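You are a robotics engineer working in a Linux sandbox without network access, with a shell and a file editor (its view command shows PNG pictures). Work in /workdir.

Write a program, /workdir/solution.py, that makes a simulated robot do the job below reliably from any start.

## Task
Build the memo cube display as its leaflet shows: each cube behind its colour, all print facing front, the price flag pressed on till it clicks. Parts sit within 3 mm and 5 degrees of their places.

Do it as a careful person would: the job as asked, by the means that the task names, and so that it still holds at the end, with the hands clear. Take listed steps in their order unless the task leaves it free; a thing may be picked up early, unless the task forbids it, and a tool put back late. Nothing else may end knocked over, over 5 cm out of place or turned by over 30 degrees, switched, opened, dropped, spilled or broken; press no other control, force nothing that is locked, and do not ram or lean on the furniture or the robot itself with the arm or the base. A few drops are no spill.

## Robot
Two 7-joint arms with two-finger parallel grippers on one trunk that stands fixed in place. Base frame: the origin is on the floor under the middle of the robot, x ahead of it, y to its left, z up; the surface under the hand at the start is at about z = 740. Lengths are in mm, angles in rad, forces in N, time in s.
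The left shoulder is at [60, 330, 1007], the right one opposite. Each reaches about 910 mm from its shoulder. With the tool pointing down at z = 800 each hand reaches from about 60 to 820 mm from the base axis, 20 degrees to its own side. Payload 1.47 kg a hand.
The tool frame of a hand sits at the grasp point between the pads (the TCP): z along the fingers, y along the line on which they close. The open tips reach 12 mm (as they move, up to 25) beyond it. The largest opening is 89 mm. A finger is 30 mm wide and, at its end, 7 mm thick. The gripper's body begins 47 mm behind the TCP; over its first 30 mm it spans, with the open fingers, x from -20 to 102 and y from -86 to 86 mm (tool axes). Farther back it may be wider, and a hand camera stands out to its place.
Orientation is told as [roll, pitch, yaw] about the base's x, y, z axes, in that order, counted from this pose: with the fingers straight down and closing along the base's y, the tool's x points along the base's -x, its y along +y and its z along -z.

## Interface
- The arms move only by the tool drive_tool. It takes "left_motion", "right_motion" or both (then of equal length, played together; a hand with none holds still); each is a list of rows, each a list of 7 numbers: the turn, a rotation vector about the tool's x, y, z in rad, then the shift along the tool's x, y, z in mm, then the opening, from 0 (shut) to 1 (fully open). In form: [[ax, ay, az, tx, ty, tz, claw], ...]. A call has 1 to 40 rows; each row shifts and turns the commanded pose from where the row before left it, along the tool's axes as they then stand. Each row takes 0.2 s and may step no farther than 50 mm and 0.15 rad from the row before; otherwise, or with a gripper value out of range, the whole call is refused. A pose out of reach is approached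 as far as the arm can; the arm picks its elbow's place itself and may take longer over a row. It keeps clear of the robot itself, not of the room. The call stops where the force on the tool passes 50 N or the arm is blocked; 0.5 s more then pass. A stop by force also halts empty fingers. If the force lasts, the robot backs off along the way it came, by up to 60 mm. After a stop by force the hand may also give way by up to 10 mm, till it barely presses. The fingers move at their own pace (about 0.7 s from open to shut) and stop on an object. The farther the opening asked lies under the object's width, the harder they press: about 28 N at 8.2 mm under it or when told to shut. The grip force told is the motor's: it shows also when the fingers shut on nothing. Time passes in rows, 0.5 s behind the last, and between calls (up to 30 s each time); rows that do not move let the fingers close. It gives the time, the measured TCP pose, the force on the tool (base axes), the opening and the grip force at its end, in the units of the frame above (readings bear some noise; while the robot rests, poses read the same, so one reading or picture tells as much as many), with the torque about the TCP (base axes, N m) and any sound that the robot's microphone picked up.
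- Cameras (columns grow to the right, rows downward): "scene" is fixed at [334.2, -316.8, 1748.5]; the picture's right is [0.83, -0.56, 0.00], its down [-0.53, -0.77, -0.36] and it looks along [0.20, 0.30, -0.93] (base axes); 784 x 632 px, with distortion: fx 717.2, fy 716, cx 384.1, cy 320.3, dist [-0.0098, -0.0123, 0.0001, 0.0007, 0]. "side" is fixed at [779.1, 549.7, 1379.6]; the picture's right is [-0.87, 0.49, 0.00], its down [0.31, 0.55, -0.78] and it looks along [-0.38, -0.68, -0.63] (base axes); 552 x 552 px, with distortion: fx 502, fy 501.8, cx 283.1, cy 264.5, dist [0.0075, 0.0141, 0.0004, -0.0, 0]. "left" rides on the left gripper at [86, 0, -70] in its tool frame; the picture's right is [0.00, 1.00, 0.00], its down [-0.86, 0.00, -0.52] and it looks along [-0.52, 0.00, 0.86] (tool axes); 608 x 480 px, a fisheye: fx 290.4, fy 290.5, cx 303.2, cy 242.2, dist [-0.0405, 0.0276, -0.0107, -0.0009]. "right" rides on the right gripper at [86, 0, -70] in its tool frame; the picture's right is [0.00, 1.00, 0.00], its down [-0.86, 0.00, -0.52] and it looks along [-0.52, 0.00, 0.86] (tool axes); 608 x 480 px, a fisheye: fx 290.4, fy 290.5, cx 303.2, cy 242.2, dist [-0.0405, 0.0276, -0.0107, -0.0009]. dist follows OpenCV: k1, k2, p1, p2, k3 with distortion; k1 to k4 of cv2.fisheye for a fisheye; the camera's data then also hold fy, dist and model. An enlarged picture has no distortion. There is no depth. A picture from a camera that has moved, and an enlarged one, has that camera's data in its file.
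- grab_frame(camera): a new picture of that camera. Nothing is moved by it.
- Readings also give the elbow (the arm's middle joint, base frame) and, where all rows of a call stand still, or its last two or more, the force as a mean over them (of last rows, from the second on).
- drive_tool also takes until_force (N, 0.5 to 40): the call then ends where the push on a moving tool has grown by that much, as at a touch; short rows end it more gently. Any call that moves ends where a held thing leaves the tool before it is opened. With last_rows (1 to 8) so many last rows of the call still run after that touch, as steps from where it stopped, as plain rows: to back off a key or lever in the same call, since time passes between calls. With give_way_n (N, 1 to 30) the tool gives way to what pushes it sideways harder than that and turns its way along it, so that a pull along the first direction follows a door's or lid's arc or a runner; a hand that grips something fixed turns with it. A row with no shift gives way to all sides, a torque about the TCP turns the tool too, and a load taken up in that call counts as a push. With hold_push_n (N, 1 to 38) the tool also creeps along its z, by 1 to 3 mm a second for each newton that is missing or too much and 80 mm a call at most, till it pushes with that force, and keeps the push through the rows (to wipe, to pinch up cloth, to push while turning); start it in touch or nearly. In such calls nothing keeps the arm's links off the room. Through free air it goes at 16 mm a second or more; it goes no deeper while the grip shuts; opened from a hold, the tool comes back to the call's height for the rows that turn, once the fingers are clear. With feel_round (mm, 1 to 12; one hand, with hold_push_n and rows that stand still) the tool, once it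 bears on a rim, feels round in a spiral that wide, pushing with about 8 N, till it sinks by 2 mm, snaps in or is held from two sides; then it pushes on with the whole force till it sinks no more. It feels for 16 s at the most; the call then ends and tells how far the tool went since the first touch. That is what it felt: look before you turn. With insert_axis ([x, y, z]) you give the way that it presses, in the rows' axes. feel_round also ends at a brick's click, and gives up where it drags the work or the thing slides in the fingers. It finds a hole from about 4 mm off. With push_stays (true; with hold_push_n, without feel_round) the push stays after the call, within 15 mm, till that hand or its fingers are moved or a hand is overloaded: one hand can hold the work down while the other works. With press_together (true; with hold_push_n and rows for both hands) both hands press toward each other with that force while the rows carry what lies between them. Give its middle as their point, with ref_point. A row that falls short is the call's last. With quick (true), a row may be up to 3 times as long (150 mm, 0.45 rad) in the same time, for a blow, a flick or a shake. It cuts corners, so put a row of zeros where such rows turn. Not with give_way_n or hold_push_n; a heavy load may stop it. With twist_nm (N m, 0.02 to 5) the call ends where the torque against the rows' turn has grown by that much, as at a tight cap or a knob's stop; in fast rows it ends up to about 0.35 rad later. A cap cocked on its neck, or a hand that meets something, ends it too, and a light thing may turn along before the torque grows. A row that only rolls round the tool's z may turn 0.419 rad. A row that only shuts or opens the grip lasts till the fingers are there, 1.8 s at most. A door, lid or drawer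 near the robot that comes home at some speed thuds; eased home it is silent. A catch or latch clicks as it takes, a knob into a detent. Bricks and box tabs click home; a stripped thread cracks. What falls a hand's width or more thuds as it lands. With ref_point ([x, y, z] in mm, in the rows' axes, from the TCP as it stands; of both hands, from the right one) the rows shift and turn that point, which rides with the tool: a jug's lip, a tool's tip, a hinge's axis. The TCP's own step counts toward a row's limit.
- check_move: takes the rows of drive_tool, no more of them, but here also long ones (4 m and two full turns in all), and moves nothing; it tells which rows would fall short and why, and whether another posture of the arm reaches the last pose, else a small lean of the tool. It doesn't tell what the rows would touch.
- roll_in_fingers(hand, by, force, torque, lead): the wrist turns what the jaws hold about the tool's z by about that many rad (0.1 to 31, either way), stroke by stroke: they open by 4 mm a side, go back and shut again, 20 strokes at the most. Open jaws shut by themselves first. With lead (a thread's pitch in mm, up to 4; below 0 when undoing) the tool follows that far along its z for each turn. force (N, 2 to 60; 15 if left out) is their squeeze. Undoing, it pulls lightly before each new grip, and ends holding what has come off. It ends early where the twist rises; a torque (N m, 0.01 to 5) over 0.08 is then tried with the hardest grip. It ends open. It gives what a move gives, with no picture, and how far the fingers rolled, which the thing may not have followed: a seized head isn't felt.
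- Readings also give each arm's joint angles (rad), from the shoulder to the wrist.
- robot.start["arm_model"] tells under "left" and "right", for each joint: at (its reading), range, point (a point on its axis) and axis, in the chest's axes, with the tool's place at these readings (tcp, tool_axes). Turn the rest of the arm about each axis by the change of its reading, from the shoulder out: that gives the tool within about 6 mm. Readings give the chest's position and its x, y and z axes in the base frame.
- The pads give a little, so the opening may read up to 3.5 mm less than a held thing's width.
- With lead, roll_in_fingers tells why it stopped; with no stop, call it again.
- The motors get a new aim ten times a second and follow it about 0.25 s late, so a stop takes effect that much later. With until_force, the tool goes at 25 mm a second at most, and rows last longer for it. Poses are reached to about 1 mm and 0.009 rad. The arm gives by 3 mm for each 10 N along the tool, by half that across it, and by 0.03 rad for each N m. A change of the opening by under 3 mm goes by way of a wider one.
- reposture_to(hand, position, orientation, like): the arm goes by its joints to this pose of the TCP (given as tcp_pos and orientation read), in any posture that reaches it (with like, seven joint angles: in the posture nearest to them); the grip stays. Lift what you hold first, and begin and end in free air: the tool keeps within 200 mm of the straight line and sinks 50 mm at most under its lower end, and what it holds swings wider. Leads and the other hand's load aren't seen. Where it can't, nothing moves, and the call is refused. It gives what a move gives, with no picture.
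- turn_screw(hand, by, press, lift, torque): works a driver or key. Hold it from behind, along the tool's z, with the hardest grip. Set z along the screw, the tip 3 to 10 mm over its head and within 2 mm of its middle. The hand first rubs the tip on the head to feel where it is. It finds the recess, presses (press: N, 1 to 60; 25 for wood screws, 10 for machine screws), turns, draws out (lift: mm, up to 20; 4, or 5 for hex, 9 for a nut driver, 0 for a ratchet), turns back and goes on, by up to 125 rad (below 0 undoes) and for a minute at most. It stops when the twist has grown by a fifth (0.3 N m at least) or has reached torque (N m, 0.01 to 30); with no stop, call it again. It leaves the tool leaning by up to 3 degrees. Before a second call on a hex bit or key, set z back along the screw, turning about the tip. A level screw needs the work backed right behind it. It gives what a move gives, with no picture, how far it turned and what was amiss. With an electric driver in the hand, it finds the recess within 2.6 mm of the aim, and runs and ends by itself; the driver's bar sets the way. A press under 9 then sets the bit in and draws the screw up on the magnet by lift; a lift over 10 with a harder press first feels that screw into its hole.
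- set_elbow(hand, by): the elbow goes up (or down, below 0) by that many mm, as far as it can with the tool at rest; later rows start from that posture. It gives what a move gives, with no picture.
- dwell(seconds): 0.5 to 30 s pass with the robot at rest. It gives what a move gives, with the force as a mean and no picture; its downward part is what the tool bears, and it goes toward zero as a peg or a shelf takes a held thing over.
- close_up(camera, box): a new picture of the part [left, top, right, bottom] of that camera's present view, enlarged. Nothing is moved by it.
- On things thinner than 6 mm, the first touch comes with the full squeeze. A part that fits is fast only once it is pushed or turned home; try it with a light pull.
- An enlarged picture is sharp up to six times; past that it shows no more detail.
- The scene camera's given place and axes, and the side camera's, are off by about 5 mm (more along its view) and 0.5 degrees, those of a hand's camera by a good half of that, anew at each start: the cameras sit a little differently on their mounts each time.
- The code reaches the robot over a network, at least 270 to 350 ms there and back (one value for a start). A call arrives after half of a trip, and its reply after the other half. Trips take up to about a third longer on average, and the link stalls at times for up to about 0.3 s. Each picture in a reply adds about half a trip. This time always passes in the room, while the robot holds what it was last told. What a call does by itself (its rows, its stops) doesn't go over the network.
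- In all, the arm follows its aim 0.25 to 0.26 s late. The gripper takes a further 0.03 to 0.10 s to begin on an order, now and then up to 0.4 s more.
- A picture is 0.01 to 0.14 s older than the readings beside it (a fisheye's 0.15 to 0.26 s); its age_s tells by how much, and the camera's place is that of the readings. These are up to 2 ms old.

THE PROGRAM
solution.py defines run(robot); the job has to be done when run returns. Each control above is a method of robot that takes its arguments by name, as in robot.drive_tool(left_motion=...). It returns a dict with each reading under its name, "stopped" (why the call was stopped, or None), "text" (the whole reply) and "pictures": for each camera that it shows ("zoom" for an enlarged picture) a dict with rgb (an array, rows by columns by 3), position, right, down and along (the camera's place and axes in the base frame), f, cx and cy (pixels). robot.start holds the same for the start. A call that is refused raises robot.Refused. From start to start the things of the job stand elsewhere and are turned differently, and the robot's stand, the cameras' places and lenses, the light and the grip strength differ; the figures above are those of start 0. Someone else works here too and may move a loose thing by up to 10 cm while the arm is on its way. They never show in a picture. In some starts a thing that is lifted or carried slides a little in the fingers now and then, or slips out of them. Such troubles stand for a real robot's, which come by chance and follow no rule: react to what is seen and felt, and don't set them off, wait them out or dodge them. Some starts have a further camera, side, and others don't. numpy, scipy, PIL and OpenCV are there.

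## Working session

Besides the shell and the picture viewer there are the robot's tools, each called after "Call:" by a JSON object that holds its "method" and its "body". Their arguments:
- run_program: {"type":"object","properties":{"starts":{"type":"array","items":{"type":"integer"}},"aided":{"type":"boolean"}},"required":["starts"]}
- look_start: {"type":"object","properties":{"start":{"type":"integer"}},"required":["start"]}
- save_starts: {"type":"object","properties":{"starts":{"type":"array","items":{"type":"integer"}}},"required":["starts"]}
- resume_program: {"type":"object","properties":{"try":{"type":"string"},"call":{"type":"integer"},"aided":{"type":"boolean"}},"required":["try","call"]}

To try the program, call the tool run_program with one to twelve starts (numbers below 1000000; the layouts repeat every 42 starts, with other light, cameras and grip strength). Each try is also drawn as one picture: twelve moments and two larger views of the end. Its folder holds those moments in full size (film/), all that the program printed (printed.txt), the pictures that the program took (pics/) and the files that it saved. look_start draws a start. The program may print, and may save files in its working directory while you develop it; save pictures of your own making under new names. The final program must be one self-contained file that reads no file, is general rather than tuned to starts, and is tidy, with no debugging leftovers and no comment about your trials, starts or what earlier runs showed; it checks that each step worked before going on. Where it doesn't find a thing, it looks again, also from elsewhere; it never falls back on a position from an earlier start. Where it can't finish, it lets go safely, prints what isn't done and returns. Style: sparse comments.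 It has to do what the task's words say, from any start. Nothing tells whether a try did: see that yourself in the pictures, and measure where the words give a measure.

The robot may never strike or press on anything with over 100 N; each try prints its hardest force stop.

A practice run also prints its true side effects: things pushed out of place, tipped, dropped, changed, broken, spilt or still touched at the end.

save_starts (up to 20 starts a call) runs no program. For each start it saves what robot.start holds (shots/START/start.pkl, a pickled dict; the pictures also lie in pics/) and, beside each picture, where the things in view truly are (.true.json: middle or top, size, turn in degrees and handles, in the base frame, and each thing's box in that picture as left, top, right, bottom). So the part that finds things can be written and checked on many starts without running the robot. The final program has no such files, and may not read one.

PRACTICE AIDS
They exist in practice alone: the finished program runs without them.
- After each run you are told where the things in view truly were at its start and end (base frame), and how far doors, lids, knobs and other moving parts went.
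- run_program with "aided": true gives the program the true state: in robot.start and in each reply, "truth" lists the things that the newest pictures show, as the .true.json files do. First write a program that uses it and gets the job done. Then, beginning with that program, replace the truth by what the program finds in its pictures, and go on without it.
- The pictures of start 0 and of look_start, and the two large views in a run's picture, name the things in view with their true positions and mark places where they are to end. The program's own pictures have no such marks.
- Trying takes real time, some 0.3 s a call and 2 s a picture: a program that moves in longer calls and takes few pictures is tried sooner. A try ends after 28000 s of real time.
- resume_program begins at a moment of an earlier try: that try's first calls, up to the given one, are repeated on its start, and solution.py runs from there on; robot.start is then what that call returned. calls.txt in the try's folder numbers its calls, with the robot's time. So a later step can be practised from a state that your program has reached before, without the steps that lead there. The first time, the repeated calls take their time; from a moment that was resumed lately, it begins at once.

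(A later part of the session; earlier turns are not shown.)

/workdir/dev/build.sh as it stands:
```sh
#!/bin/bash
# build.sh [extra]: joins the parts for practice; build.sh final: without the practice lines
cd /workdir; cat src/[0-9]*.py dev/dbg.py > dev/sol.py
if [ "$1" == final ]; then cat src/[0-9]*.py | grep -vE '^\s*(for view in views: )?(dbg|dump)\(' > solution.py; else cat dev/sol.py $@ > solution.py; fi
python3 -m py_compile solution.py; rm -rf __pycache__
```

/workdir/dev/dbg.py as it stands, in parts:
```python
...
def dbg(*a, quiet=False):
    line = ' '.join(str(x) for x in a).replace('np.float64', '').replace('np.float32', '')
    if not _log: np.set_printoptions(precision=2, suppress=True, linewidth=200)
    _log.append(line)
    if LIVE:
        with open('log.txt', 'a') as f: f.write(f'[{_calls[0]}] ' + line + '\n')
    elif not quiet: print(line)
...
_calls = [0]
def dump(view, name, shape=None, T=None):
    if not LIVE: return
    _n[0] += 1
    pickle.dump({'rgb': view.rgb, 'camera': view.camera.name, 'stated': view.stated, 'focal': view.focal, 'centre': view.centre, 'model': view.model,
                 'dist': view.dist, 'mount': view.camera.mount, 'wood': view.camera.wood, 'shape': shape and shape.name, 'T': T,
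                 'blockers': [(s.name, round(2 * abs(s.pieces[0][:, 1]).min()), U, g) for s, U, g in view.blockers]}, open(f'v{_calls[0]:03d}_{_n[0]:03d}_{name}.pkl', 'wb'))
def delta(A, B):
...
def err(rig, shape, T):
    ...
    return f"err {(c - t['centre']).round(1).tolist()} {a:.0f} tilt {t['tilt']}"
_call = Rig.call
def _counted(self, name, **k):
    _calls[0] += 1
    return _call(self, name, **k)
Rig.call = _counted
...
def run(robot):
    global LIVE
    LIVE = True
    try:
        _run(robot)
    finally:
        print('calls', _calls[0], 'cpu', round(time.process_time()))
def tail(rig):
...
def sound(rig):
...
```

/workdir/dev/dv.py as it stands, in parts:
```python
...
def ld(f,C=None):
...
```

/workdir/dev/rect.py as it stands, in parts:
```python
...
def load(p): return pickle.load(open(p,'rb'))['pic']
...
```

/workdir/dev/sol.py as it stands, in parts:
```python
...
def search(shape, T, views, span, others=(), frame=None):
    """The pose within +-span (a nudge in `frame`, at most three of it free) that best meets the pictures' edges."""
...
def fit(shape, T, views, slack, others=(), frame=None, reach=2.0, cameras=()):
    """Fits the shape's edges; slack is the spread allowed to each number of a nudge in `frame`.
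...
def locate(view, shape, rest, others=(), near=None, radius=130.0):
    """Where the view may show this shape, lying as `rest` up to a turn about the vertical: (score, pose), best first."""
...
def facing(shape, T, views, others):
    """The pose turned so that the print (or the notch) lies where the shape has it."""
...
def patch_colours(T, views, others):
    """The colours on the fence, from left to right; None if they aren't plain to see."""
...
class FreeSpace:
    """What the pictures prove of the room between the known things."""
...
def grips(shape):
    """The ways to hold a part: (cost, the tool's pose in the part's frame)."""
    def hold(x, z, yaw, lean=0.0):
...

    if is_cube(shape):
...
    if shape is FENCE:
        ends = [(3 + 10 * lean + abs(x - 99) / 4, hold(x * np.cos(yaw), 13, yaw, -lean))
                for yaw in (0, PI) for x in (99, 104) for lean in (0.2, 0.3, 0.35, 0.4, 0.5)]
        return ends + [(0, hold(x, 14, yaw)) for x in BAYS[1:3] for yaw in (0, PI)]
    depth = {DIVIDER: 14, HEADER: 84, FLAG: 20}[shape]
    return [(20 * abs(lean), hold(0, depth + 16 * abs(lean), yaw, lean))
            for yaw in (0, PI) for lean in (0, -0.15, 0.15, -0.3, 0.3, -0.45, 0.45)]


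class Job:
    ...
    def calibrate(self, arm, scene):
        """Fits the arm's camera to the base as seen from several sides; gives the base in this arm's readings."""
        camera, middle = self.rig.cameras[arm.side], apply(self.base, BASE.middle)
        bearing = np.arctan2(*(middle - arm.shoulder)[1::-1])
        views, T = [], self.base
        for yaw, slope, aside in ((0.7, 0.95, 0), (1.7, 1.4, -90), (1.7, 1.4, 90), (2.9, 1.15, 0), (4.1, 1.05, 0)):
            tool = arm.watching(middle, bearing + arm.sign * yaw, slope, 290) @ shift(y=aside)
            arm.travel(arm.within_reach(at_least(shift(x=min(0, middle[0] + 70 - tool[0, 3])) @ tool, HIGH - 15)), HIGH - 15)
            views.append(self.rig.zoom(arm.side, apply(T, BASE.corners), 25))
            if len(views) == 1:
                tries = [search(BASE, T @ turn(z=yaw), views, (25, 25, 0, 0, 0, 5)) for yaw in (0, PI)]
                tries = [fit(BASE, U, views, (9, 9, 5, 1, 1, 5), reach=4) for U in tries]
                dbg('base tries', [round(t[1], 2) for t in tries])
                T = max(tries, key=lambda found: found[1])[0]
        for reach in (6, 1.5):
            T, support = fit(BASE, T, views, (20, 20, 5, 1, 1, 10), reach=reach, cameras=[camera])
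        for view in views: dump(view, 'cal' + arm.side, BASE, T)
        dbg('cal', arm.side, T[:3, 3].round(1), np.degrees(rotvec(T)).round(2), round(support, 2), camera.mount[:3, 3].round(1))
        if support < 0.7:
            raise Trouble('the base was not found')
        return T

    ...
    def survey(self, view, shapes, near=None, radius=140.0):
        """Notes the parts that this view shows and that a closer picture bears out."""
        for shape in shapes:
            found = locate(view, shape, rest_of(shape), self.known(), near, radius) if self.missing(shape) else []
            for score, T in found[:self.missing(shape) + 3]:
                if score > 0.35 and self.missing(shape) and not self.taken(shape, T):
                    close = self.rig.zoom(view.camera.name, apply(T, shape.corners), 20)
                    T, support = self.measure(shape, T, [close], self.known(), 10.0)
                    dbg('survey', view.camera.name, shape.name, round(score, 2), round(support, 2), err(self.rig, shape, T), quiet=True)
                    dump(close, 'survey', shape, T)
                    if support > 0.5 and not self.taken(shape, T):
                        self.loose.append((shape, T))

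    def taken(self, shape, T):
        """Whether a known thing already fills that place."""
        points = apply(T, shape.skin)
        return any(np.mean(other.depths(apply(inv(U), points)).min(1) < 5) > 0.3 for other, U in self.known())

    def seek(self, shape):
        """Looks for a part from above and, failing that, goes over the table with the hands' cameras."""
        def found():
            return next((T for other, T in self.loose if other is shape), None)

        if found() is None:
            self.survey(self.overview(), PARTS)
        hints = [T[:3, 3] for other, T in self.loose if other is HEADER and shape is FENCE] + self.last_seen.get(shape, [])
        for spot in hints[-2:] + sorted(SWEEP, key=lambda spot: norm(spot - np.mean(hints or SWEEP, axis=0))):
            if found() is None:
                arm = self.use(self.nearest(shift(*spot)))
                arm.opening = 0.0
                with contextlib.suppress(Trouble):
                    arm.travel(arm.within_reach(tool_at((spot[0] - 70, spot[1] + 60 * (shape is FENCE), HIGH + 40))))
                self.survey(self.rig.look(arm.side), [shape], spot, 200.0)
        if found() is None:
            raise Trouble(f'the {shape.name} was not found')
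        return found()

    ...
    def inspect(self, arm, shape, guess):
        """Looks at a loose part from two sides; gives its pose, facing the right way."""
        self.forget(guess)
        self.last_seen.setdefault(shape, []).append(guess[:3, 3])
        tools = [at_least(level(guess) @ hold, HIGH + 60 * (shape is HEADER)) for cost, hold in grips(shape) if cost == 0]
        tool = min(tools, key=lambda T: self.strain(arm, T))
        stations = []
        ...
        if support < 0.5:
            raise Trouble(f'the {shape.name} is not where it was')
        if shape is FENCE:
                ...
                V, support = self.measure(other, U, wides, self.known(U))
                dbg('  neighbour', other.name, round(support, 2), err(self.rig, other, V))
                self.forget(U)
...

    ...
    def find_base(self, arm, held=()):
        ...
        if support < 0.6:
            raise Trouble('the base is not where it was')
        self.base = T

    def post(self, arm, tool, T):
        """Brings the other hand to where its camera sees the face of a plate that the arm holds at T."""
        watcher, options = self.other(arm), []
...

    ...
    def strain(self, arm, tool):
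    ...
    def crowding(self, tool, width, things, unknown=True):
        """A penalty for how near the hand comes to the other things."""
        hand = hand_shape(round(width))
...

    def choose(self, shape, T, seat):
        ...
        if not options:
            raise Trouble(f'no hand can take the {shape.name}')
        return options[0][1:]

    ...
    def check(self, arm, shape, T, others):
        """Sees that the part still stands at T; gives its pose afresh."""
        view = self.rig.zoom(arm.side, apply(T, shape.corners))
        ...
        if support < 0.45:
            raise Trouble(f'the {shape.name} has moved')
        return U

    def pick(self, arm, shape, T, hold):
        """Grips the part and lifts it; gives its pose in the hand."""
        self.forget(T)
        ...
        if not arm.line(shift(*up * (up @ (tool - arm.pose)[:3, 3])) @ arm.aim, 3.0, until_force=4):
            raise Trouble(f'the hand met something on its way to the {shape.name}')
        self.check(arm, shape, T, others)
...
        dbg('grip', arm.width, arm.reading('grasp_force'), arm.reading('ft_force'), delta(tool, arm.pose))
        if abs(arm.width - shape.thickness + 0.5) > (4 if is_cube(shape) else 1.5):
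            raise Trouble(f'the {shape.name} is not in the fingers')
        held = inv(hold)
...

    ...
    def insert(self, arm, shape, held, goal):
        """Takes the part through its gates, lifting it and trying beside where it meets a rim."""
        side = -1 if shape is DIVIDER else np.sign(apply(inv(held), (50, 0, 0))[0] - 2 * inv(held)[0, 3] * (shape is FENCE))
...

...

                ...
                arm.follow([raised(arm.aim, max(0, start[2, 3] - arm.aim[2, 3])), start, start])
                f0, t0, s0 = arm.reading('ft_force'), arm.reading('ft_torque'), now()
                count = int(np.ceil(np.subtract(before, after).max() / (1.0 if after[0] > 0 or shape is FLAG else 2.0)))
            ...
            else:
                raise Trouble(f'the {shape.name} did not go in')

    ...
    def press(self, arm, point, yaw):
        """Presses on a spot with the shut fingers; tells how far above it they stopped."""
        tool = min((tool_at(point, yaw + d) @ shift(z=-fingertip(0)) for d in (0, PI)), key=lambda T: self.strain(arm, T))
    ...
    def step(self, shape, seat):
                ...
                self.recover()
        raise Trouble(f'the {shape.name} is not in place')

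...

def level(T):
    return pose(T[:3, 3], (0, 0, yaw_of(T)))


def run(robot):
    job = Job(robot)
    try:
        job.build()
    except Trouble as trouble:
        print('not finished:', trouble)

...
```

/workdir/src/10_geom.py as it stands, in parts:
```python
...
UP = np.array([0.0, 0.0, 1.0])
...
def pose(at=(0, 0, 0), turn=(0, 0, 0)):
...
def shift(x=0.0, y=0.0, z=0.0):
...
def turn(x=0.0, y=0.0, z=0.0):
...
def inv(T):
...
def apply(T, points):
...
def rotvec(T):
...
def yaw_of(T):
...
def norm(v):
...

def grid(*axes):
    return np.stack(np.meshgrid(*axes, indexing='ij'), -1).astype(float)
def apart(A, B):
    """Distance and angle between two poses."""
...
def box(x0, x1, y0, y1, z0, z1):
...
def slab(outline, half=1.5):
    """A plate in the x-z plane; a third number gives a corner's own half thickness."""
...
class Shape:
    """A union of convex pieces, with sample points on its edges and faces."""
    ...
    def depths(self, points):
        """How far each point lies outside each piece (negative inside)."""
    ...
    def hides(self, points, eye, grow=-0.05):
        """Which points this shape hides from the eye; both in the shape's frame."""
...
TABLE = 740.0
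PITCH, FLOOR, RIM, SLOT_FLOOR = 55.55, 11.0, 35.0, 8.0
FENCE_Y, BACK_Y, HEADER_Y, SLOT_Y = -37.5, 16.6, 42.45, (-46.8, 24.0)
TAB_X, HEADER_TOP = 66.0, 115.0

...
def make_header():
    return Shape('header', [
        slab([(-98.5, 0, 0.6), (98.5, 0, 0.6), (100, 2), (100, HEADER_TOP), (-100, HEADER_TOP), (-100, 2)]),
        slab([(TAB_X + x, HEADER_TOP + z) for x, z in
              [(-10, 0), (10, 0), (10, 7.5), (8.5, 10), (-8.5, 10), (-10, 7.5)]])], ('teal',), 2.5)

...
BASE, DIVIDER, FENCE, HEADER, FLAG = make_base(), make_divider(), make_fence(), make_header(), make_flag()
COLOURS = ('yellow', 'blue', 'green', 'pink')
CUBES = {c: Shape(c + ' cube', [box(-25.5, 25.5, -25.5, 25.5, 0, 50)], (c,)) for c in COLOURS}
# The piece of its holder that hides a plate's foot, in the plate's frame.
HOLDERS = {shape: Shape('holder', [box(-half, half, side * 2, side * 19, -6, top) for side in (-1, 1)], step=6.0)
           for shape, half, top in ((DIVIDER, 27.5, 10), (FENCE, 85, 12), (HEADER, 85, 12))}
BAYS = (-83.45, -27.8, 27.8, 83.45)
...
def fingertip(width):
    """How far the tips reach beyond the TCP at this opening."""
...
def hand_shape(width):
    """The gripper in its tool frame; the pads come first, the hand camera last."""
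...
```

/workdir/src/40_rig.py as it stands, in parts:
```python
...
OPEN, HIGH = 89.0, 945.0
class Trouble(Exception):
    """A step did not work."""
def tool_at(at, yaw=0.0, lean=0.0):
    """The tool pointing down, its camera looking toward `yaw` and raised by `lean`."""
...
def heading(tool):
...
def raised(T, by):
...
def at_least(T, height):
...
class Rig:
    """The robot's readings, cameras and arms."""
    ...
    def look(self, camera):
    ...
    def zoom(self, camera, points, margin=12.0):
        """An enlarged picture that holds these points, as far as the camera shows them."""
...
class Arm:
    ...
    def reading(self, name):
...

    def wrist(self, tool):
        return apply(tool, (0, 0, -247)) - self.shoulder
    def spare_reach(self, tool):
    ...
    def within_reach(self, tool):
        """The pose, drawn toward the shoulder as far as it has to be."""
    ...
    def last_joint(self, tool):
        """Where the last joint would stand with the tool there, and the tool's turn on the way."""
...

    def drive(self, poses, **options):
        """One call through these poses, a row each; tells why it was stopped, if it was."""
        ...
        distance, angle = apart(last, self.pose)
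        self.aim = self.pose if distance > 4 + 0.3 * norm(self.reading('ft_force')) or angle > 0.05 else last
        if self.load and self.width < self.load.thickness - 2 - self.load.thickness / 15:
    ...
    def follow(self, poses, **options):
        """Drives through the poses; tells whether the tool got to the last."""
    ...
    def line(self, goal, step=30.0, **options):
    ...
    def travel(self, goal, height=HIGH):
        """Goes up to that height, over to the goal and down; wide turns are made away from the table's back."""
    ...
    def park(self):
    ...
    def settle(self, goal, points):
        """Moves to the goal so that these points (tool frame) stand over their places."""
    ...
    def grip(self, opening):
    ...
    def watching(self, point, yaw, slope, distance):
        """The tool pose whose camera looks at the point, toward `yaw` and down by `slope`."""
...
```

View /workdir/out/a.png

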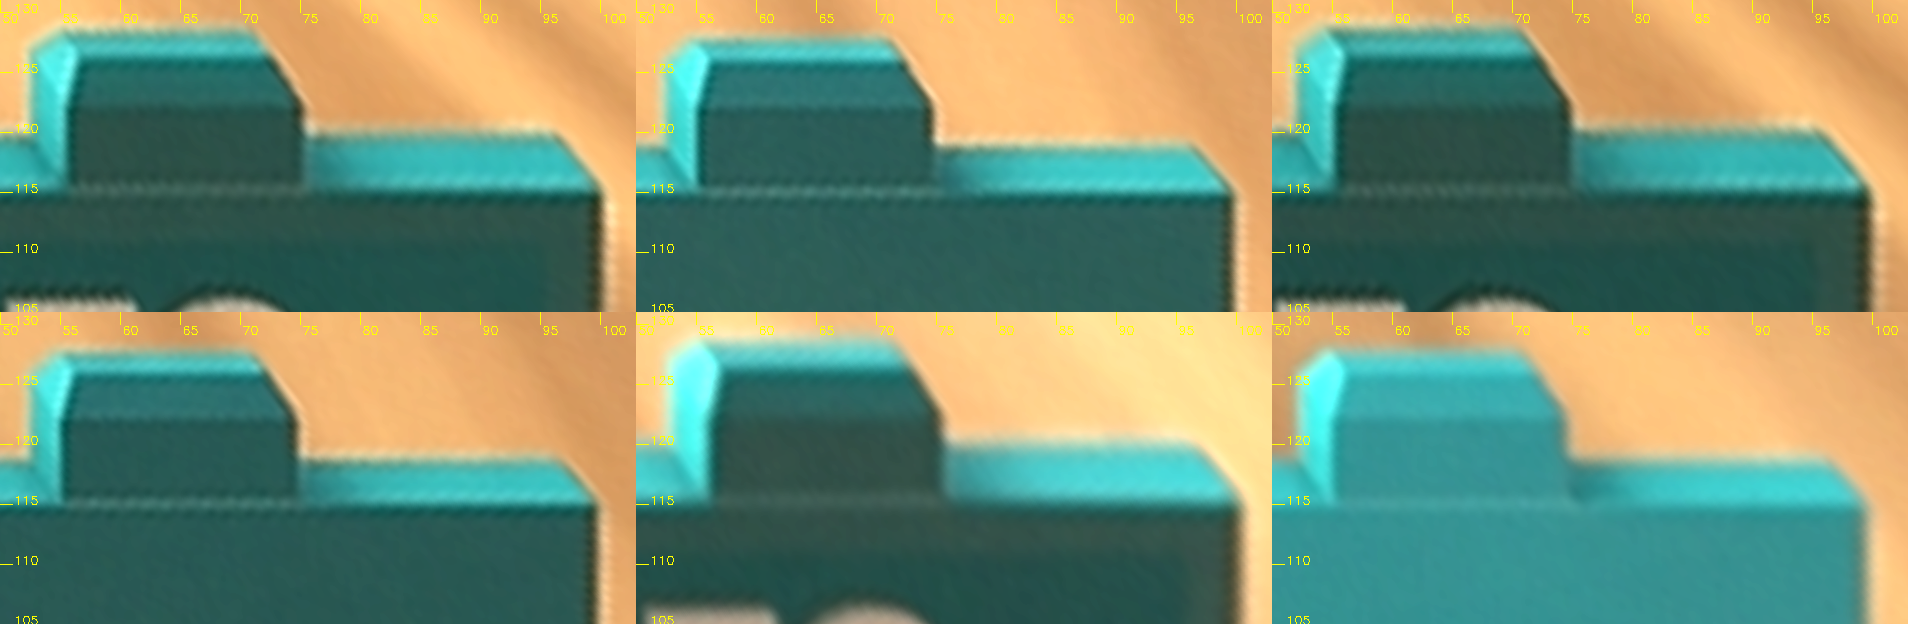

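```bash
cd /workdir && python3 - <<'E'
p='src/10_geom.py'; s=open(p).read()
s=s.replace("TAB_X, HEADER_TOP = 66.0, 115.0","TAB_X, HEADER_TOP = 65.0, 115.0")
s=s.replace('''    return Shape('header', [
        slab([(-98.5, 0, 0.6), (98.5, 0, 0.6), (100, 2), (100, HEADER_TOP), (-100, HEADER_TOP), (-100, 2)]),
        slab([(TAB_X + x, HEADER_TOP + z) for x, z in
              [(-10, 0), (10, 0), (10, 7.5), (8.5, 10), (-8.5, 10), (-10, 7.5)]])], ('teal',), 2.5)''',
'''    tab = slab([(-10, 0), (10, 0), (10, 7), (8.2, 10, 0.6), (-8.2, 10, 0.6), (-10, 7)]) + (TAB_X, 0, HEADER_TOP)
    board = slab([(-98.5, 0, 0.6), (98.5, 0, 0.6), (100, 2), (100, HEADER_TOP), (-100, HEADER_TOP), (-100, 2)])
    return Shape('header', [board, tab], ('teal',), 2.5)''')
s=s.replace("[box(-25.5, 25.5, -25.5, 25.5, 0, 50)]","[box(-25.3, 25.3, -25.3, 25.3, 0.2, 49.8)]")
s=s.replace('''def grid(*axes):''','''def level(T):
    return pose(T[:3, 3], (0, 0, yaw_of(T)))


def between(A, B, share):
    D = inv(A) @ B
    return A @ pose(D[:3, 3] * share, rotvec(D) * share)


def grid(*axes):''')
open(p,'w').write(s)
E
cat > src/50_job.py <<'E'


# ---------------------------------------------------------------- ways to hold and to fit the parts

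PARTS = (*CUBES.values(), HEADER, FLAG, FENCE, DIVIDER)
STANDING = (10, 10, 1, 0.5, 0.5, 10)
LEANING = (10, 10, 1, 4, 0.5, 10)
SWEEP = list(grid((420, 660), (-400, -170, 60, 290), [TABLE]).reshape(-1, 3))
# Where the watching hand's camera may stand: the slope of its sight, its distance and the tool's lean.
POSTS = ((0.45, 620, 0.5), (0.45, 620, 0.15), (0.55, 480, 0.45), (0.55, 480, 0.0), (0.65, 400, 0.35), (0.65, 400, 0.0))

# A part goes in through gates, its leading end first. Each gate: how far the part keeps off the wall at that end,
# the heights of both ends over the seat before and after, the force that ends it, and two ways to try beside.
ALONG, ACROSS, LEAD, TRAIL = np.array([(1, 0, 0), (0, 1, 1), (0, 1, 0.1), (0, 0, 1)])
GATES = {DIVIDER: [(1.5, (29, 29), (22, 22), 3, ACROSS, ALONG), (0, (22, 22), (5, 5), 5, ALONG, ACROSS),
                   (-0.3, (5, 5), (-3, -3), 4, -ALONG, TRAIL)],
         FENCE: [(0, (26, 36), (21, 31), 2, LEAD, ALONG), (0, (19, 26), (17, 18), 5, TRAIL, ALONG)],
         HEADER: [(2, (29, 35), (23, 29), 3, ACROSS, ALONG), (0, (23, 29), (21, 21), 3, TRAIL, ALONG),
                  (0, (21, 21), (-4, -4), 8, ACROSS, ALONG)],
         FLAG: [(0, (12, 12), (6, 6), 3, ACROSS, ALONG), (0, (6, 6), (-12, -12), 25, ACROSS, ALONG)],
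         **{cube: [(0, (32, 32), (26, 26), 4, ALONG, TRAIL), (0, (26, 26), (20, 20), 4, ACROSS, TRAIL),
                   (0, (20, 20), (-5, -5), 8, ALONG, ACROSS)] for cube in CUBES.values()}}
PECKS = [(0, 0), (0.8, 0), (-0.8, 0), (0, 0.8), (0, -0.8), (1.6, 0), (-1.6, 0), (0.8, 1), (-0.8, -1), (-0.8, 1), (0.8, -1)]


def is_cube(shape):
    return shape in CUBES.values()


def rest_of(shape):
    return shift(z=TABLE + 6 * (shape in HOLDERS))


def holder(shape, T):
    return [(HOLDERS[shape], level(T))] if shape in HOLDERS else []


def grips(shape):
    """The ways to hold a part: (cost, the tool's pose in the part's frame)."""
    def hold(x, z, yaw, lean=0.0):
        return tool_at((x, 0, z), yaw, lean) @ shift(z=-fingertip(shape.thickness))

    if is_cube(shape):
        return [(20 * abs(lean) + (z - 28) / 4, hold(0, z + 12 * abs(lean), yaw, lean))
                for yaw in (0, PI / 2, PI, -PI / 2) for lean in (0, -0.15, 0.15, -0.3, 0.3) for z in (28, 34, 39)]
    if shape is FENCE:
        ends = [(3 + 10 * lean + abs(x - 99) / 4, hold(x * np.cos(yaw), 13, yaw, -lean))
                for yaw in (0, PI) for x in (99, 104) for lean in (0.2, 0.3, 0.35, 0.4, 0.5)]
        return ends + [(0, hold(x, 14, yaw)) for x in BAYS[1:3] for yaw in (0, PI)]
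    depth = {DIVIDER: 14, HEADER: 84, FLAG: 20}[shape]
    return [(20 * abs(lean), hold(0, depth + 16 * abs(lean), yaw, lean))
            for yaw in (0, PI) for lean in (0, -0.15, 0.15, -0.3, 0.3, -0.45, 0.45)]


def measure(shape, T, views, others, span=6.0):
    """The pose of a part that stands near T, and the share of its edges that were found."""
    T = pose((*T[:2, 3], 0), (0, 0, yaw_of(T))) @ rest_of(shape)
    T = search(shape, T, views, (span, span, 0, 0, 0, min(100 * span / shape.radius, 15)), others + holder(shape, T))
    if shape in HOLDERS:
        T = search(shape, T, views, (shape.radius / 4, 2, 0, 5, 0, 0), others + holder(shape, T))
    return fit(shape, T, views, LEANING if shape in HOLDERS else STANDING, others + holder(shape, T))


# ---------------------------------------------------------------- what is where

class Bench:
    """Finds the base and the parts, and keeps track of them."""

    def __init__(self, rig):
        self.rig, self.left, self.right = rig, rig.arms['left'], rig.arms['right']
        self.base, self.whole, self.placed, self.loose = None, BASE, [], []
        self.last_seen, self.mistaken, self.space, self.order = {}, [], None, None

    def other(self, arm):
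        return self.left if arm is self.right else self.right

    def nearest(self, point):
        return self.left if point[1] > 30 else self.right

    def use(self, arm):
        self.other(arm).park()
        return arm

    def overview(self):
        self.use(self.right).park()
        return self.rig.look('scene')

    def display(self):
        return [(BASE, self.base)] + [(shape, self.base @ seat) for shape, seat in self.placed]

    def known(self, but=None):
        return [thing for thing in self.display() + self.loose if thing[1] is not but]

    def forget(self, T):
        self.loose = [thing for thing in self.loose if thing[1] is not T]

    def add(self, shape, seat):
        self.placed.append((shape, seat))
        pieces = BASE.pieces + [apply(seat, piece) for part, seat in self.placed for piece in part.pieces]
        self.whole = Shape('display', pieces, self.whole.colours + shape.colours, 3.0)

    def calibrate(self, arm):
        """Fits the arm's camera to the base as seen from several sides; gives the base in this arm's readings."""
        camera, middle = self.rig.cameras[arm.side], apply(self.base, BASE.middle)
        bearing = np.arctan2(*(middle - arm.shoulder)[1::-1])
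        views, T = [], self.base
        for yaw, slope, aside in ((0.7, 0.95, 0), (1.7, 1.4, -90), (1.7, 1.4, 90), (2.9, 1.15, 0), (4.1, 1.05, 0)):
            tool = arm.watching(middle, bearing + arm.sign * yaw, slope, 290) @ shift(y=aside)
            arm.travel(arm.within_reach(at_least(shift(x=min(0, middle[0] + 70 - tool[0, 3])) @ tool, HIGH - 15)), HIGH - 15)
            views.append(self.rig.zoom(arm.side, apply(T, BASE.corners), 25))
            if len(views) == 1:
                tries = [search(BASE, T @ turn(z=yaw), views, (25, 25, 0, 0, 0, 5)) for yaw in (0, PI)]
                T = max((fit(BASE, U, views, (9, 9, 5, 1, 1, 5), reach=4) for U in tries), key=lambda found: found[1])[0]
        for reach in (6, 1.5):
            T, support = fit(BASE, T, views, (20, 20, 5, 1, 1, 10), reach=reach, cameras=[camera])
        for view in views: dump(view, 'cal' + arm.side, BASE, T)
        dbg('cal', arm.side, T[:3, 3].round(1), np.degrees(rotvec(T)).round(2), round(support, 2), camera.mount[:3, 3].round(1))
        if support < 0.65:
            camera.mount = np.eye(4)
            raise Trouble('the base was not found')
        return T

    def prepare(self):
        """Finds the base and brings all cameras and both arms to agree on it."""
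        self.spot_base()
        for arm in (self.right, self.left):
            T = self.calibrate(self.use(arm))
            if arm is self.right:
                self.base = level(raised(T, TABLE - T[2, 3]))
            arm.rebias(self.base[:3, 3] - T[:3, 3])
        scene = self.overview()
        close = [self.rig.zoom('scene', apply(self.base, BASE.corners), 40)]
        seen = search(BASE, self.base, close, (28, 28, 0, 0, 0, 2))
        scene.camera.mount = inv(close[0].stated) @ self.base @ inv(seen) @ close[0].pose
        for reach in (4, 1.5):
            fit(BASE, self.base, close, [0] * 6, reach=reach, cameras=[scene.camera])
        dump(scene, 'scene')
        self.survey(scene, PARTS)

    def spot_base(self):
        """Looks for the base, with all that is in it, from above."""
        near = None if self.base is None else self.base[:3, 3]
        for _, T in locate(self.overview(), self.whole, shift(z=TABLE), near=near, radius=150.0)[:3]:
            view = [self.rig.zoom('scene', apply(T, BASE.corners), 30)]
            tries = [search(self.whole, T @ turn(z=yaw), view, (20, 20, 0, 0, 0, 8)) for yaw in (0, PI)]
            T, support = max((fit(self.whole, U, view, STANDING, reach=3) for U in tries), key=lambda found: found[1])
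            dbg('spot base', round(support, 2), err(self.rig, BASE, T))
            if support > 0.45:
                self.base = T
                return
        raise Trouble('the base was not found')

    def base_in(self, view, held, yaw_slack):
        """The base's pose in this view."""
        slack, best = (5, 5, 0.5, 0.3, 0.3, yaw_slack), (self.base, 0.0)
        for span in ((4, 4, 0, 0, 0, 2), (24, 24, 0, 0, 0, 10)):
            T = search(self.whole, self.base, [view], span, held)
            best = max(best, fit(self.whole, T, [view], slack, held), key=lambda found: found[1])
            if best[1] > 0.7:
                break
        T, support = fit(BASE, best[0], [view], (0.3, 0.3, 0.1, 0.05, 0.05, 0.3), self.display()[1:] + held, reach=1.0)
        dbg('base', view.camera.name, round(best[1], 2), round(support, 2), delta(self.base, T))
        dump(view, 'base', BASE, T)
        if best[1] < 0.45:
            raise Trouble('the base is not where it was')
        return T

    def missing(self, shape):
        return (3 if shape is DIVIDER else 1) - sum(other is shape for other, _ in self.placed + self.loose)

    def taken(self, shape, T):
        """Whether a known thing already fills that place."""
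        points = apply(T, shape.skin)
        return any(np.mean(other.depths(apply(inv(U), points)).min(1) < 5) > 0.3 for other, U in self.known())

    def survey(self, view, shapes, near=None, radius=140.0):
        """Notes the parts that this view shows and that a closer picture bears out."""
        for shape in filter(self.missing, shapes):
            found = locate(view, shape, rest_of(shape), self.known(), near, radius)
            if near is None:
                found = [f for f in found if not any(other is shape and norm(f[1][:2, 3] - at) < 40 for other, at in self.mistaken)]
            for score, T in found[:self.missing(shape) + 3]:
                if score > 0.35 and self.missing(shape) and not self.taken(shape, T):
                    close = self.rig.zoom(view.camera.name, apply(T, shape.corners), 20)
                    T, support = measure(shape, T, [close], self.known(), 10.0)
                    dbg('survey', view.camera.name, shape.name, round(score, 2), round(support, 2), err(self.rig, shape, T), quiet=True)
                    dump(close, 'survey', shape, T)
                    if support > 0.45 and score + support > 1.2 and not self.taken(shape, T):
                        self.loose.append((shape, T))

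    def seek(self, shape):
        """Looks for a part from above and, failing that, goes over the table with the hands' cameras."""
        def found():
            return next((T for other, T in self.loose if other is shape), None)

        if not self.loose:
            self.survey(self.overview(), PARTS)
        hints = [apply(level(T), (0, 0, 0)) for other, T in self.loose if other is HEADER and shape is FENCE]
        hints += self.last_seen.get(shape, [])[-2:]
        for spot in hints + sorted(SWEEP, key=lambda spot: norm(spot - np.mean(hints or SWEEP, axis=0))):
            if found() is None:
                arm = self.use(self.nearest(spot))
                arm.opening = 0.0
                with contextlib.suppress(Trouble):
                    arm.travel(arm.within_reach(tool_at((spot[0] - 70, spot[1] + 90 * (shape is FENCE), HIGH + 40))))
                view = self.rig.look(arm.side)
                dump(view, 'sweep')
                self.survey(view, [shape], spot, 200.0)
        if found() is None:
            raise Trouble(f'the {shape.name} was not found')
        return found()

    def inspect(self, shape, guess):
        """Looks at a loose part from two sides; gives its pose, facing the right way."""
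        arm = self.use(self.nearest(guess[:3, 3]))
        self.forget(guess)
        self.last_seen.setdefault(shape, []).append(guess[:3, 3])
        tool = min((at_least(level(guess) @ hold, HIGH + 60 * (shape is HEADER)) for cost, hold in grips(shape) if cost == 0),
                   key=arm.strain)
        views, wides, arm.opening = [], [], 0.0
        for side in (-1, 1):
            eye = apply(tool @ shift(y=150 * side), arm.camera[:3, 3])
            hidden = np.any([other.hides(apply(inv(U) @ guess, shape.skin), apply(inv(U), eye)) for other, U in self.known()], 0)
            arm.travel(arm.within_reach(tool @ shift(y=side * (150 if hidden.mean() < 0.4 else 20))))
            wides.append(self.rig.look(arm.side))
            views.append(self.rig.zoom(arm.side, apply(guess, shape.corners)))
        T, _ = measure(shape, guess, views, self.known())
        others = self.known() + holder(shape, T)
        T, support = fit(shape, facing(shape, T, views, others), views, LEANING, others)
        dbg('inspect', shape.name, round(support, 2), err(self.rig, shape, T))
        for view in views: dump(view, 'inspect', shape, T)
        if support < 0.45:
            self.mistaken.append((shape, guess[:2, 3]))
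            raise Trouble(f'the {shape.name} is not where it was')
        if shape is FENCE:
            self.order = patch_colours(T, views, others) or self.order
        self.loose.append((shape, T))
        for other, U in self.loose[:-1]:
            if norm(U[:2, 3] - T[:2, 3]) < 130:
                V, support = measure(other, U, wides, self.known(U))
                dbg('  neighbour', other.name, round(support, 2), err(self.rig, other, V))
                self.forget(U)
                self.loose += [(other, V)] * bool(support > 0.4)
        self.survey(wides[-1], [shape], T[:3, 3], 100.0)
        self.space = FreeSpace([*wides, self.rig.look('scene')], self.known())
        return T

    def check(self, arm, shape, T):
        """Sees that the part still stands at T; gives its pose afresh."""
        view, others = [self.rig.zoom(arm.side, apply(T, shape.corners))], self.known() + holder(shape, T)
        U, support = fit(shape, search(shape, T, view, (3, 3, 0, 0, 0, 2), others), view, (2, 2, 0.3, 0.5, 0.3, 2), others)
        dbg('check', round(support, 2), delta(T, U))
        dump(view[0], 'check', shape, U)
        if support < 0.45:
            raise Trouble(f'the {shape.name} has moved')
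        return U

    def post(self, arm, tool, T):
        """Brings the other hand to where its camera sees the face of a plate that the arm holds at T."""
        watcher, options = self.other(arm), []
        limb = apply(tool, [(0, 0, 0), (86, 0, -70), (0, 0, -120), (0, 0, -247)])
        limb = np.vstack([limb, (limb[3] + arm.shoulder) / 2 + 150 * UP])
        for yaw, (slope, distance, lean) in itertools.product(np.arange(0, 2 * PI, PI / 12), POSTS):
            eye = T[:3, 3] - distance * apply(turn(z=yaw) @ turn(y=slope), (1, 0, 0))
            station = tool_at((0, 0, 0), yaw, lean)
            station = at_least(shift(*eye - apply(station, watcher.camera[:3, 3])) @ station, HIGH - 15)
            own = apply(station, [(0, 0, 0), (0, 0, -120), (0, 0, -247)])
            gap = norm(own[:, None] - limb).min()
            if (gap > 190 and watcher.spare_reach(station) > 20 and norm(watcher.wrist(station)) > 290
                    and own[:, 0].min() > 190 and own[:, 0].max() < 660 and watcher.sign * (own[2] - limb[3])[1] > 60):
                askew = np.cos(yaw - yaw_of(T)) ** 2
                options.append((6 * askew + max(0, 280 - gap) / 50 + distance / 400 + watcher.strain(station), station))
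        watcher.opening = OPEN
        for cost, station in sorted(options, key=lambda option: option[0])[:3]:
            dbg('post', round(cost, 1), station[:3, 3].round(), round(heading(station), 2), len(options))
            with contextlib.suppress(Trouble):
                watcher.travel(station)
                return watcher
        dbg('NO POST')

    def views_of_base(self, arm, watcher, shape, T):
        """Measures the base afresh; gives pictures of it and of the part at T that agree on its place."""
        points = np.vstack([apply(self.base, BASE.corners), apply(T, shape.corners)])
        views = [self.rig.zoom(arm.side, points)]
        self.base = self.base_in(views[0], [(shape, T)], 3)
        if watcher:
            view = self.rig.zoom(watcher.side, points, 18)
            with contextlib.suppress(Trouble):
                view.stated = self.base @ inv(self.base_in(view, [(shape, T)], 1)) @ view.stated
                views.append(view)
        return views


# ---------------------------------------------------------------- the job

class Job(Bench):
    def crowding(self, tool, width, things, unknown=True):
        """A penalty for how near the hand comes to the other things."""
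        hand = hand_shape(round(width))
        points = apply(tool, np.vstack([hand.skin, hand.points[::2]]))
        points = points[points[:, 2] < 900]
        away = points[:, 2] - TABLE + 5
        if unknown and len(points):
            away = np.minimum(away, self.space.room(points) + 2)
        for shape, T in things:
            local = apply(inv(T), points)
            near = ((local > shape.low - 9) & (local < shape.high + 9)).all(1)
            if near.any():
                away[near] = np.minimum(away[near], shape.depths(local[near]).min(1) + 1)
        return (np.clip(9 - away, 0, 9) ** 3).sum() / 400

    def choose(self, shape, T, goal=None):
        """The best way to take the part from T (and to the goal): its cost, the arm and the grip."""
        options = [(np.inf, None, None)]
        for arm, (cost, hold) in itertools.product((self.left, self.right), grips(shape)):
            tools = [U @ hold for U in (T, goal) if U is not None]
            if (goal is None or abs(hold[1, 1]) > 0.9) and min(arm.spare_reach(raised(U, 50)) for U in tools) > 3:
                cost += sum(map(arm.strain, tools)) + (arm is not self.nearest(T[:3, 3]))
                cost += self.crowding(tools[0], shape.thickness + 10, self.known(T))
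                if goal is not None:
                    cost += self.crowding(raised(tools[1], 20 * (shape is FENCE)), shape.thickness + 8, self.display()[1:], False)
                options.append((cost, arm, hold))
        options.sort(key=lambda option: option[0])
        dbg('options', [(round(c, 1), a.side[0], h[:3, 3].round().tolist(), round(heading(h), 1)) for c, a, h in options[:3] if a])
        return options[0]

    def pick(self, arm, shape, T, hold):
        """Grips the part and lifts it; gives its pose in the hand."""
        self.forget(T)
        arm.opening = shape.thickness + 10
        arm.travel(arm.within_reach(raised(T @ hold, 85)))
        T = self.check(arm, shape, T)
        T = T if shape in HOLDERS else level(T)
        tool, up = T @ hold, T[:3, 2]
        arm.settle(shift(*up * (shape.high[2] - hold[2, 3] + 36)) @ tool, [(0, 0, 20)])
        if not arm.line(shift(*up * (up @ (tool - arm.pose)[:3, 3])) @ arm.aim, 3.0, until_force=4):
            raise Trouble(f'the hand met something on its way to the {shape.name}')
        self.check(arm, shape, T)
        arm.grip(max(0.0, shape.thickness - 12))
        dbg('grip', arm.width, arm.reading('grasp_force'), arm.reading('ft_force'), delta(tool, arm.pose))
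        if abs(arm.width - shape.thickness + 0.3) > 1.5 + shape.thickness / 20:
            arm.grip(shape.thickness + 10)
            raise Trouble(f'the {shape.name} is not in the fingers')
        held = inv(hold)
        held[[0, 2], 3] = (inv(arm.pose) @ T)[[0, 2], 3]
        arm.load, self.origin = shape, T
        arm.line(shift(*up * 25) @ arm.aim, 5.0)
        return held

    def in_hand(self, arm, shape, held, views):
        """How the part lies in the hand now; the views are those of the other hand."""
        T = arm.pose @ held
        own = self.rig.zoom(arm.side, apply(T, shape.corners), 8)
        frame, views = T @ shift(*apply(inv(held), (0, 0, 15))), [own, *views]
        slack = (0.01, 2, 0.01, 1, 0.01, 1.5)
        T = search(shape, T, [own], (0, 3, 0, 0, 0, 2), frame=frame)
        if len(views) > 1 or is_cube(shape):
            T = search(shape, T, views[-1:], (12, 0, 12, 0, 14, 0), self.display(), frame)
            slack = (4, 2, 4, 1, 4, 1.5)
        T, support = fit(shape, T, views, slack, self.display(), frame)
        dbg('in hand', round(support, 2), delta(arm.pose @ held, T), err(self.rig, shape, T))
        for view in views: dump(view, 'held', shape, T)
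        return inv(arm.pose) @ T

    def insert(self, arm, shape, held, goal):
        """Takes the part through its gates, lifting it and trying beside where it meets a rim."""
        side, half = -1 if shape is DIVIDER else np.sign(held[0, 0]), shape.high[0]
        ends = np.array([(side * half, 0, 0), (-side * half, 0, 0)])

        def tool(inward, lead_y, trail_y, lead_z, trail_z):
            slant = np.array([0, trail_z - lead_z, lead_y - trail_y]) * side / (2 * half)
            return goal @ pose((-side * inward, (lead_y + trail_y) / 2, (lead_z + trail_z) / 2), slant) @ inv(held)

        first = tool(GATES[shape][0][0], 0, 0, *np.add(GATES[shape][0][1], 2))
        arm.settle(first, apply(held, ends[:1]))
        fix, offset = arm.aim @ inv(first), np.zeros(3)
        for inward, before, after, force, one, two in GATES[shape]:
            for a, b in PECKS:
                aside = offset + a * one + b * two
                start, end = (fix @ tool(aside[0] + inward, *aside[1:], *heights) for heights in (before, after))
                arm.follow([at_least(arm.aim, start[2, 3]), start, start])
                count = int(np.subtract(before, after).max() / (2 if before[0] > 15 > after[0] else 1))
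                stopped = arm.drive([between(start, end, (i + 1) / count) for i in range(count)], until_force=force)
                heights = apply(inv(goal) @ arm.pose @ held, ends)[:, 2]
                dbg('  peck', (a, b), (apply(inv(goal) @ arm.pose @ held, ends) - ends).round(1).tolist(), bool(stopped), arm.reading('ft_force') @ goal[:3, :3], arm.reading('ft_torque') @ goal[:3, :3], sound(self.rig))
                if after[0] < 0 and not stopped:
                    raise Trouble(f'the {shape.name} met no seat')
                if not stopped or (heights < np.maximum(after, 0) + 2.2).all():
                    offset = aside
                    break
            else:
                raise Trouble(f'the {shape.name} did not go in')

    def release(self, arm):
        shape, arm.load = arm.load, None
        arm.grip(shape.thickness + 8)
        arm.line(raised(arm.aim, 70), 20.0)

    def set_down(self, arm, held, T):
        """Lowers what the arm holds to T, till it touches, and lets go."""
        arm.travel(raised(T @ inv(held), 25))
        arm.line(raised(arm.aim, -32), 2.0, until_force=4)
        self.release(arm)

    def press(self, arm, point, yaw):
        """Presses on a spot with the shut fingers; tells how far above it they stopped."""
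        tool = min((tool_at(point, yaw + d) @ shift(z=-fingertip(0)) for d in (0, PI)), key=arm.strain)
        arm.opening = 0.0
        arm.travel(raised(tool, 32), tool[2, 3] + 60)
        arm.line(raised(tool, -3), 2.0, until_force=8)
        over = arm.pose[2, 3] - tool[2, 3]
        dbg('press', round(over, 1), arm.reading('ft_force'))
        arm.line(raised(arm.aim, 60))
        return over

    def carry_in(self, arm, shape, held, seat, watcher):
        """Brings the held part over its seat, measures both and fits it in."""
        above = shift(z=GATES[shape][0][1][0] + (40 if shape is FENCE else 24))
        for _ in range(3):
            try:
                arm.travel(arm.within_reach(self.base @ seat @ above @ inv(held)), self.base[2, 3] + (seat @ above @ inv(held))[2, 3] if apart(arm.pose @ held, self.base @ seat)[0] < 90 else HIGH)
                try:
                    views = self.views_of_base(arm, watcher, shape, arm.pose @ held)
                except Trouble:
                    self.spot_base()
                    watcher = watcher and self.post(arm, self.base @ seat @ inv(held), self.base @ seat @ above)
                    raise
                held = self.in_hand(arm, shape, held, views[1:])
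                goal = self.base @ seat
                if shape is FLAG:
                    board, others = self.display()[-1][1], self.display()[:-1] + [(FLAG, arm.pose @ held)]
                    U = search(HEADER, board, views, (2, 0, 0, 4, 0, 0), others)
                    U, support = fit(HEADER, U, views, (1, 0.5, 0.5, 4, 0.3, 0.5), others)
                    dbg('board', round(support, 2), delta(board, U))
                    for view in views: dump(view, 'board', HEADER, U)
                    goal = U @ inv(board) @ goal
                self.insert(arm, shape, held, goal)
                return watcher
            except Trouble as trouble:
                if not arm.load:
                    raise
                print(trouble)
                dbg('TROUBLE', trouble)
        self.set_down(arm, held, self.origin)
        raise Trouble(f'the {shape.name} was put back')

    def relay(self, shape, T, goal):
        """Moves a cube to a free spot from which it can be taken to its bay."""
        _, arm, hold = self.choose(shape, T)
        if arm is None:
            raise Trouble(f'no hand can take the {shape.name}')
        spots = grid(range(330, 640, 15), range(-330, 330, 15), [TABLE]).reshape(-1, 3)
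        room = np.minimum(FreeSpace([self.overview()], []).room(spots), 90)
        tools = [shift(*spot - T[:3, 3]) @ T @ hold for spot in spots]
        reach = np.array([min(a.spare_reach(raised(tool, 60)) for a in (self.left, self.right)) for tool in tools])
        spot = spots[np.argmax(room + np.minimum(reach, 30) - norm(spots - goal[:3, 3]) / 50)]
        dbg('relay', spot)
        place = shift(*spot - T[:3, 3]) @ level(T)
        self.set_down(arm, self.pick(self.use(arm), shape, T, hold), place)
        self.loose.append((shape, place))

    def mount(self, shape, seat):
        dbg('====', shape.name, round(self.rig.readings['time_s']))
        T = self.inspect(shape, self.seek(shape))
        cost, arm, hold = self.choose(shape, T, self.base @ seat)
        if is_cube(shape) and cost > 30:
            self.relay(shape, T, self.base @ seat)
            T = self.inspect(shape, self.seek(shape))
            cost, arm, hold = self.choose(shape, T, self.base @ seat)
        if arm is None:
            raise Trouble(f'no hand can take the {shape.name}')
        self.use(arm)
        watcher = None if is_cube(shape) else self.post(arm, self.base @ seat @ hold, raised(self.base @ seat, 50))
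        watcher = self.carry_in(arm, shape, self.pick(arm, shape, T, hold), seat, watcher)
        self.release(arm)
        if shape is FENCE:
            self.press(arm, apply(self.base @ seat, (BAYS[1], 0, 24)), yaw_of(self.base))
        views = self.views_of_base(arm, watcher, shape, self.base @ seat)
        T = search(shape, self.base @ seat, views, (0, 0, 8, 4, 4, 0), self.display())
        T, support = fit(shape, T, views, (1, 1, 3, 3, 3, 1), self.display())
        dbg('placed', round(support, 2), delta(self.base @ seat, T), err(self.rig, shape, T))
        for view in views: dump(view, 'after', shape, T)
        self.add(shape, seat)

    def recover(self):
        self.loose = []
        for arm in (self.left, self.right):
            arm.line(at_least(arm.aim, HIGH - 40), 20.0)

    def step(self, shape, seat):
        for _ in range(4):
            try:
                return self.mount(shape, seat)
            except Trouble as trouble:
                print(trouble)
                dbg('TROUBLE', trouble)
                self.recover()
                if 'not found' in str(trouble): break
        raise Trouble(f'the {shape.name} is not in place')

    def build(self):
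        self.prepare()
        for x in (-PITCH, 0, PITCH):
            self.step(DIVIDER, pose((x, np.mean(SLOT_Y), SLOT_FLOOR), (0, 0, -PI / 2)))
        self.step(FENCE, shift(0, FENCE_Y, FLOOR))
        for colour, x in zip(self.order, BAYS):
            self.step(CUBES[colour], shift(x, (FENCE_Y + 1.5 + BACK_Y) / 2, FLOOR))
        self.step(HEADER, shift(0, HEADER_Y, SLOT_FLOOR))
        self.step(FLAG, shift(TAB_X, HEADER_Y, SLOT_FLOOR + HEADER_TOP))
        self.overview()


def run(robot):
    job = Job(Rig(robot))
    try:
        job.build()
    except Trouble as trouble:
        print('not finished:', trouble)
E
python3 - <<'E'
p='/workdir/src/40_rig.py'; s=open(p).read()
s=s.replace('''    def wrist(self, tool):''','''    def rebias(self, by):
        self.bias, self.aim = self.bias + by, shift(*by) @ self.aim

    def wrist(self, tool):''')
s=s.replace('''    def drive(self, poses''','''    def strain(self, tool):
        return 12 * max(0, abs(self.last_joint(tool)[0]) - 2.75) + max(0, 25 - self.spare_reach(tool)) / 5

    def drive(self, poses''')
open(p,'w').write(s)
p='/workdir/dev/dbg.py'; s=open(p).read()
s=s.replace("f.write(f'[{_calls[0]}] ' + line","f.write(f'[{_calls[0]}] ' + line")
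s=s.replace("        print('calls', _calls[0], 'cpu', round(time.process_time()))","        print('calls', _calls[0], 'cpu', round(time.process_time()), {k: (n, round(t)) for k, (n, t) in _spent.items()})")
s=s.replace("    return _call(self, name, **k)","""    t = time.time()
    try:
        return _call(self, name, **k)
    finally:
        n, s = _spent.get(name, (0, 0)); _spent[name] = n + 1, s + time.time() - t""").replace("_call = Rig.call","_call = Rig.call\n_spent = {}")
s=s.replace("'shape': shape and shape.name","'shape': shape and shape.name")
open(p,'w').write(s)
E
dev/build.sh; cd dev; cat > t3.py <<'E'
from dv import *
b=Bench.__new__(Bench); b.placed=[]; b.whole=BASE
t=time.time()
for x in (-PITCH,0,PITCH): b.add(DIVIDER,pose((x, np.mean(SLOT_Y), SLOT_FLOOR), (0, 0, -PI / 2)))
b.add(FENCE, shift(0, FENCE_Y, FLOOR))
for c,x in zip(COLOURS,BAYS): b.add(CUBES[c], shift(x, (FENCE_Y + 1.5 + BACK_Y) / 2, FLOOR))
print(time.time()-t,len(b.whole.points),len(b.whole.planes))
f='../runs/014_start9/v384_098_base.pkl'; f=glob.glob('../runs/014_start9/v384*base.pkl')[0]; v=ld(f); b.base=pickle.load(open(f,'rb'))['T']@shift(2,1)
t=time.time(); b.base_in(v,[],3); print(time.time()-t)
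E
python3 t3.py
```

```text
0.7420167922973633 2552 254
base right 0.41 0.41 [-2.08 -0.97 -0.52] [-0.01 -0.04  0.  ]
Traceback (most recent call last):
  File "/workdir/dev/t3.py", line 9, in <module>
    t=time.time(); b.base_in(v,[],3); print(time.time()-t)
                   ~~~~~~~~~^^^^^^^^
  File "/workdir/dev/sol.py", line 1011, in base_in
    raise Trouble('the base is not where it was')
sol.Trouble: the base is not where it was
```

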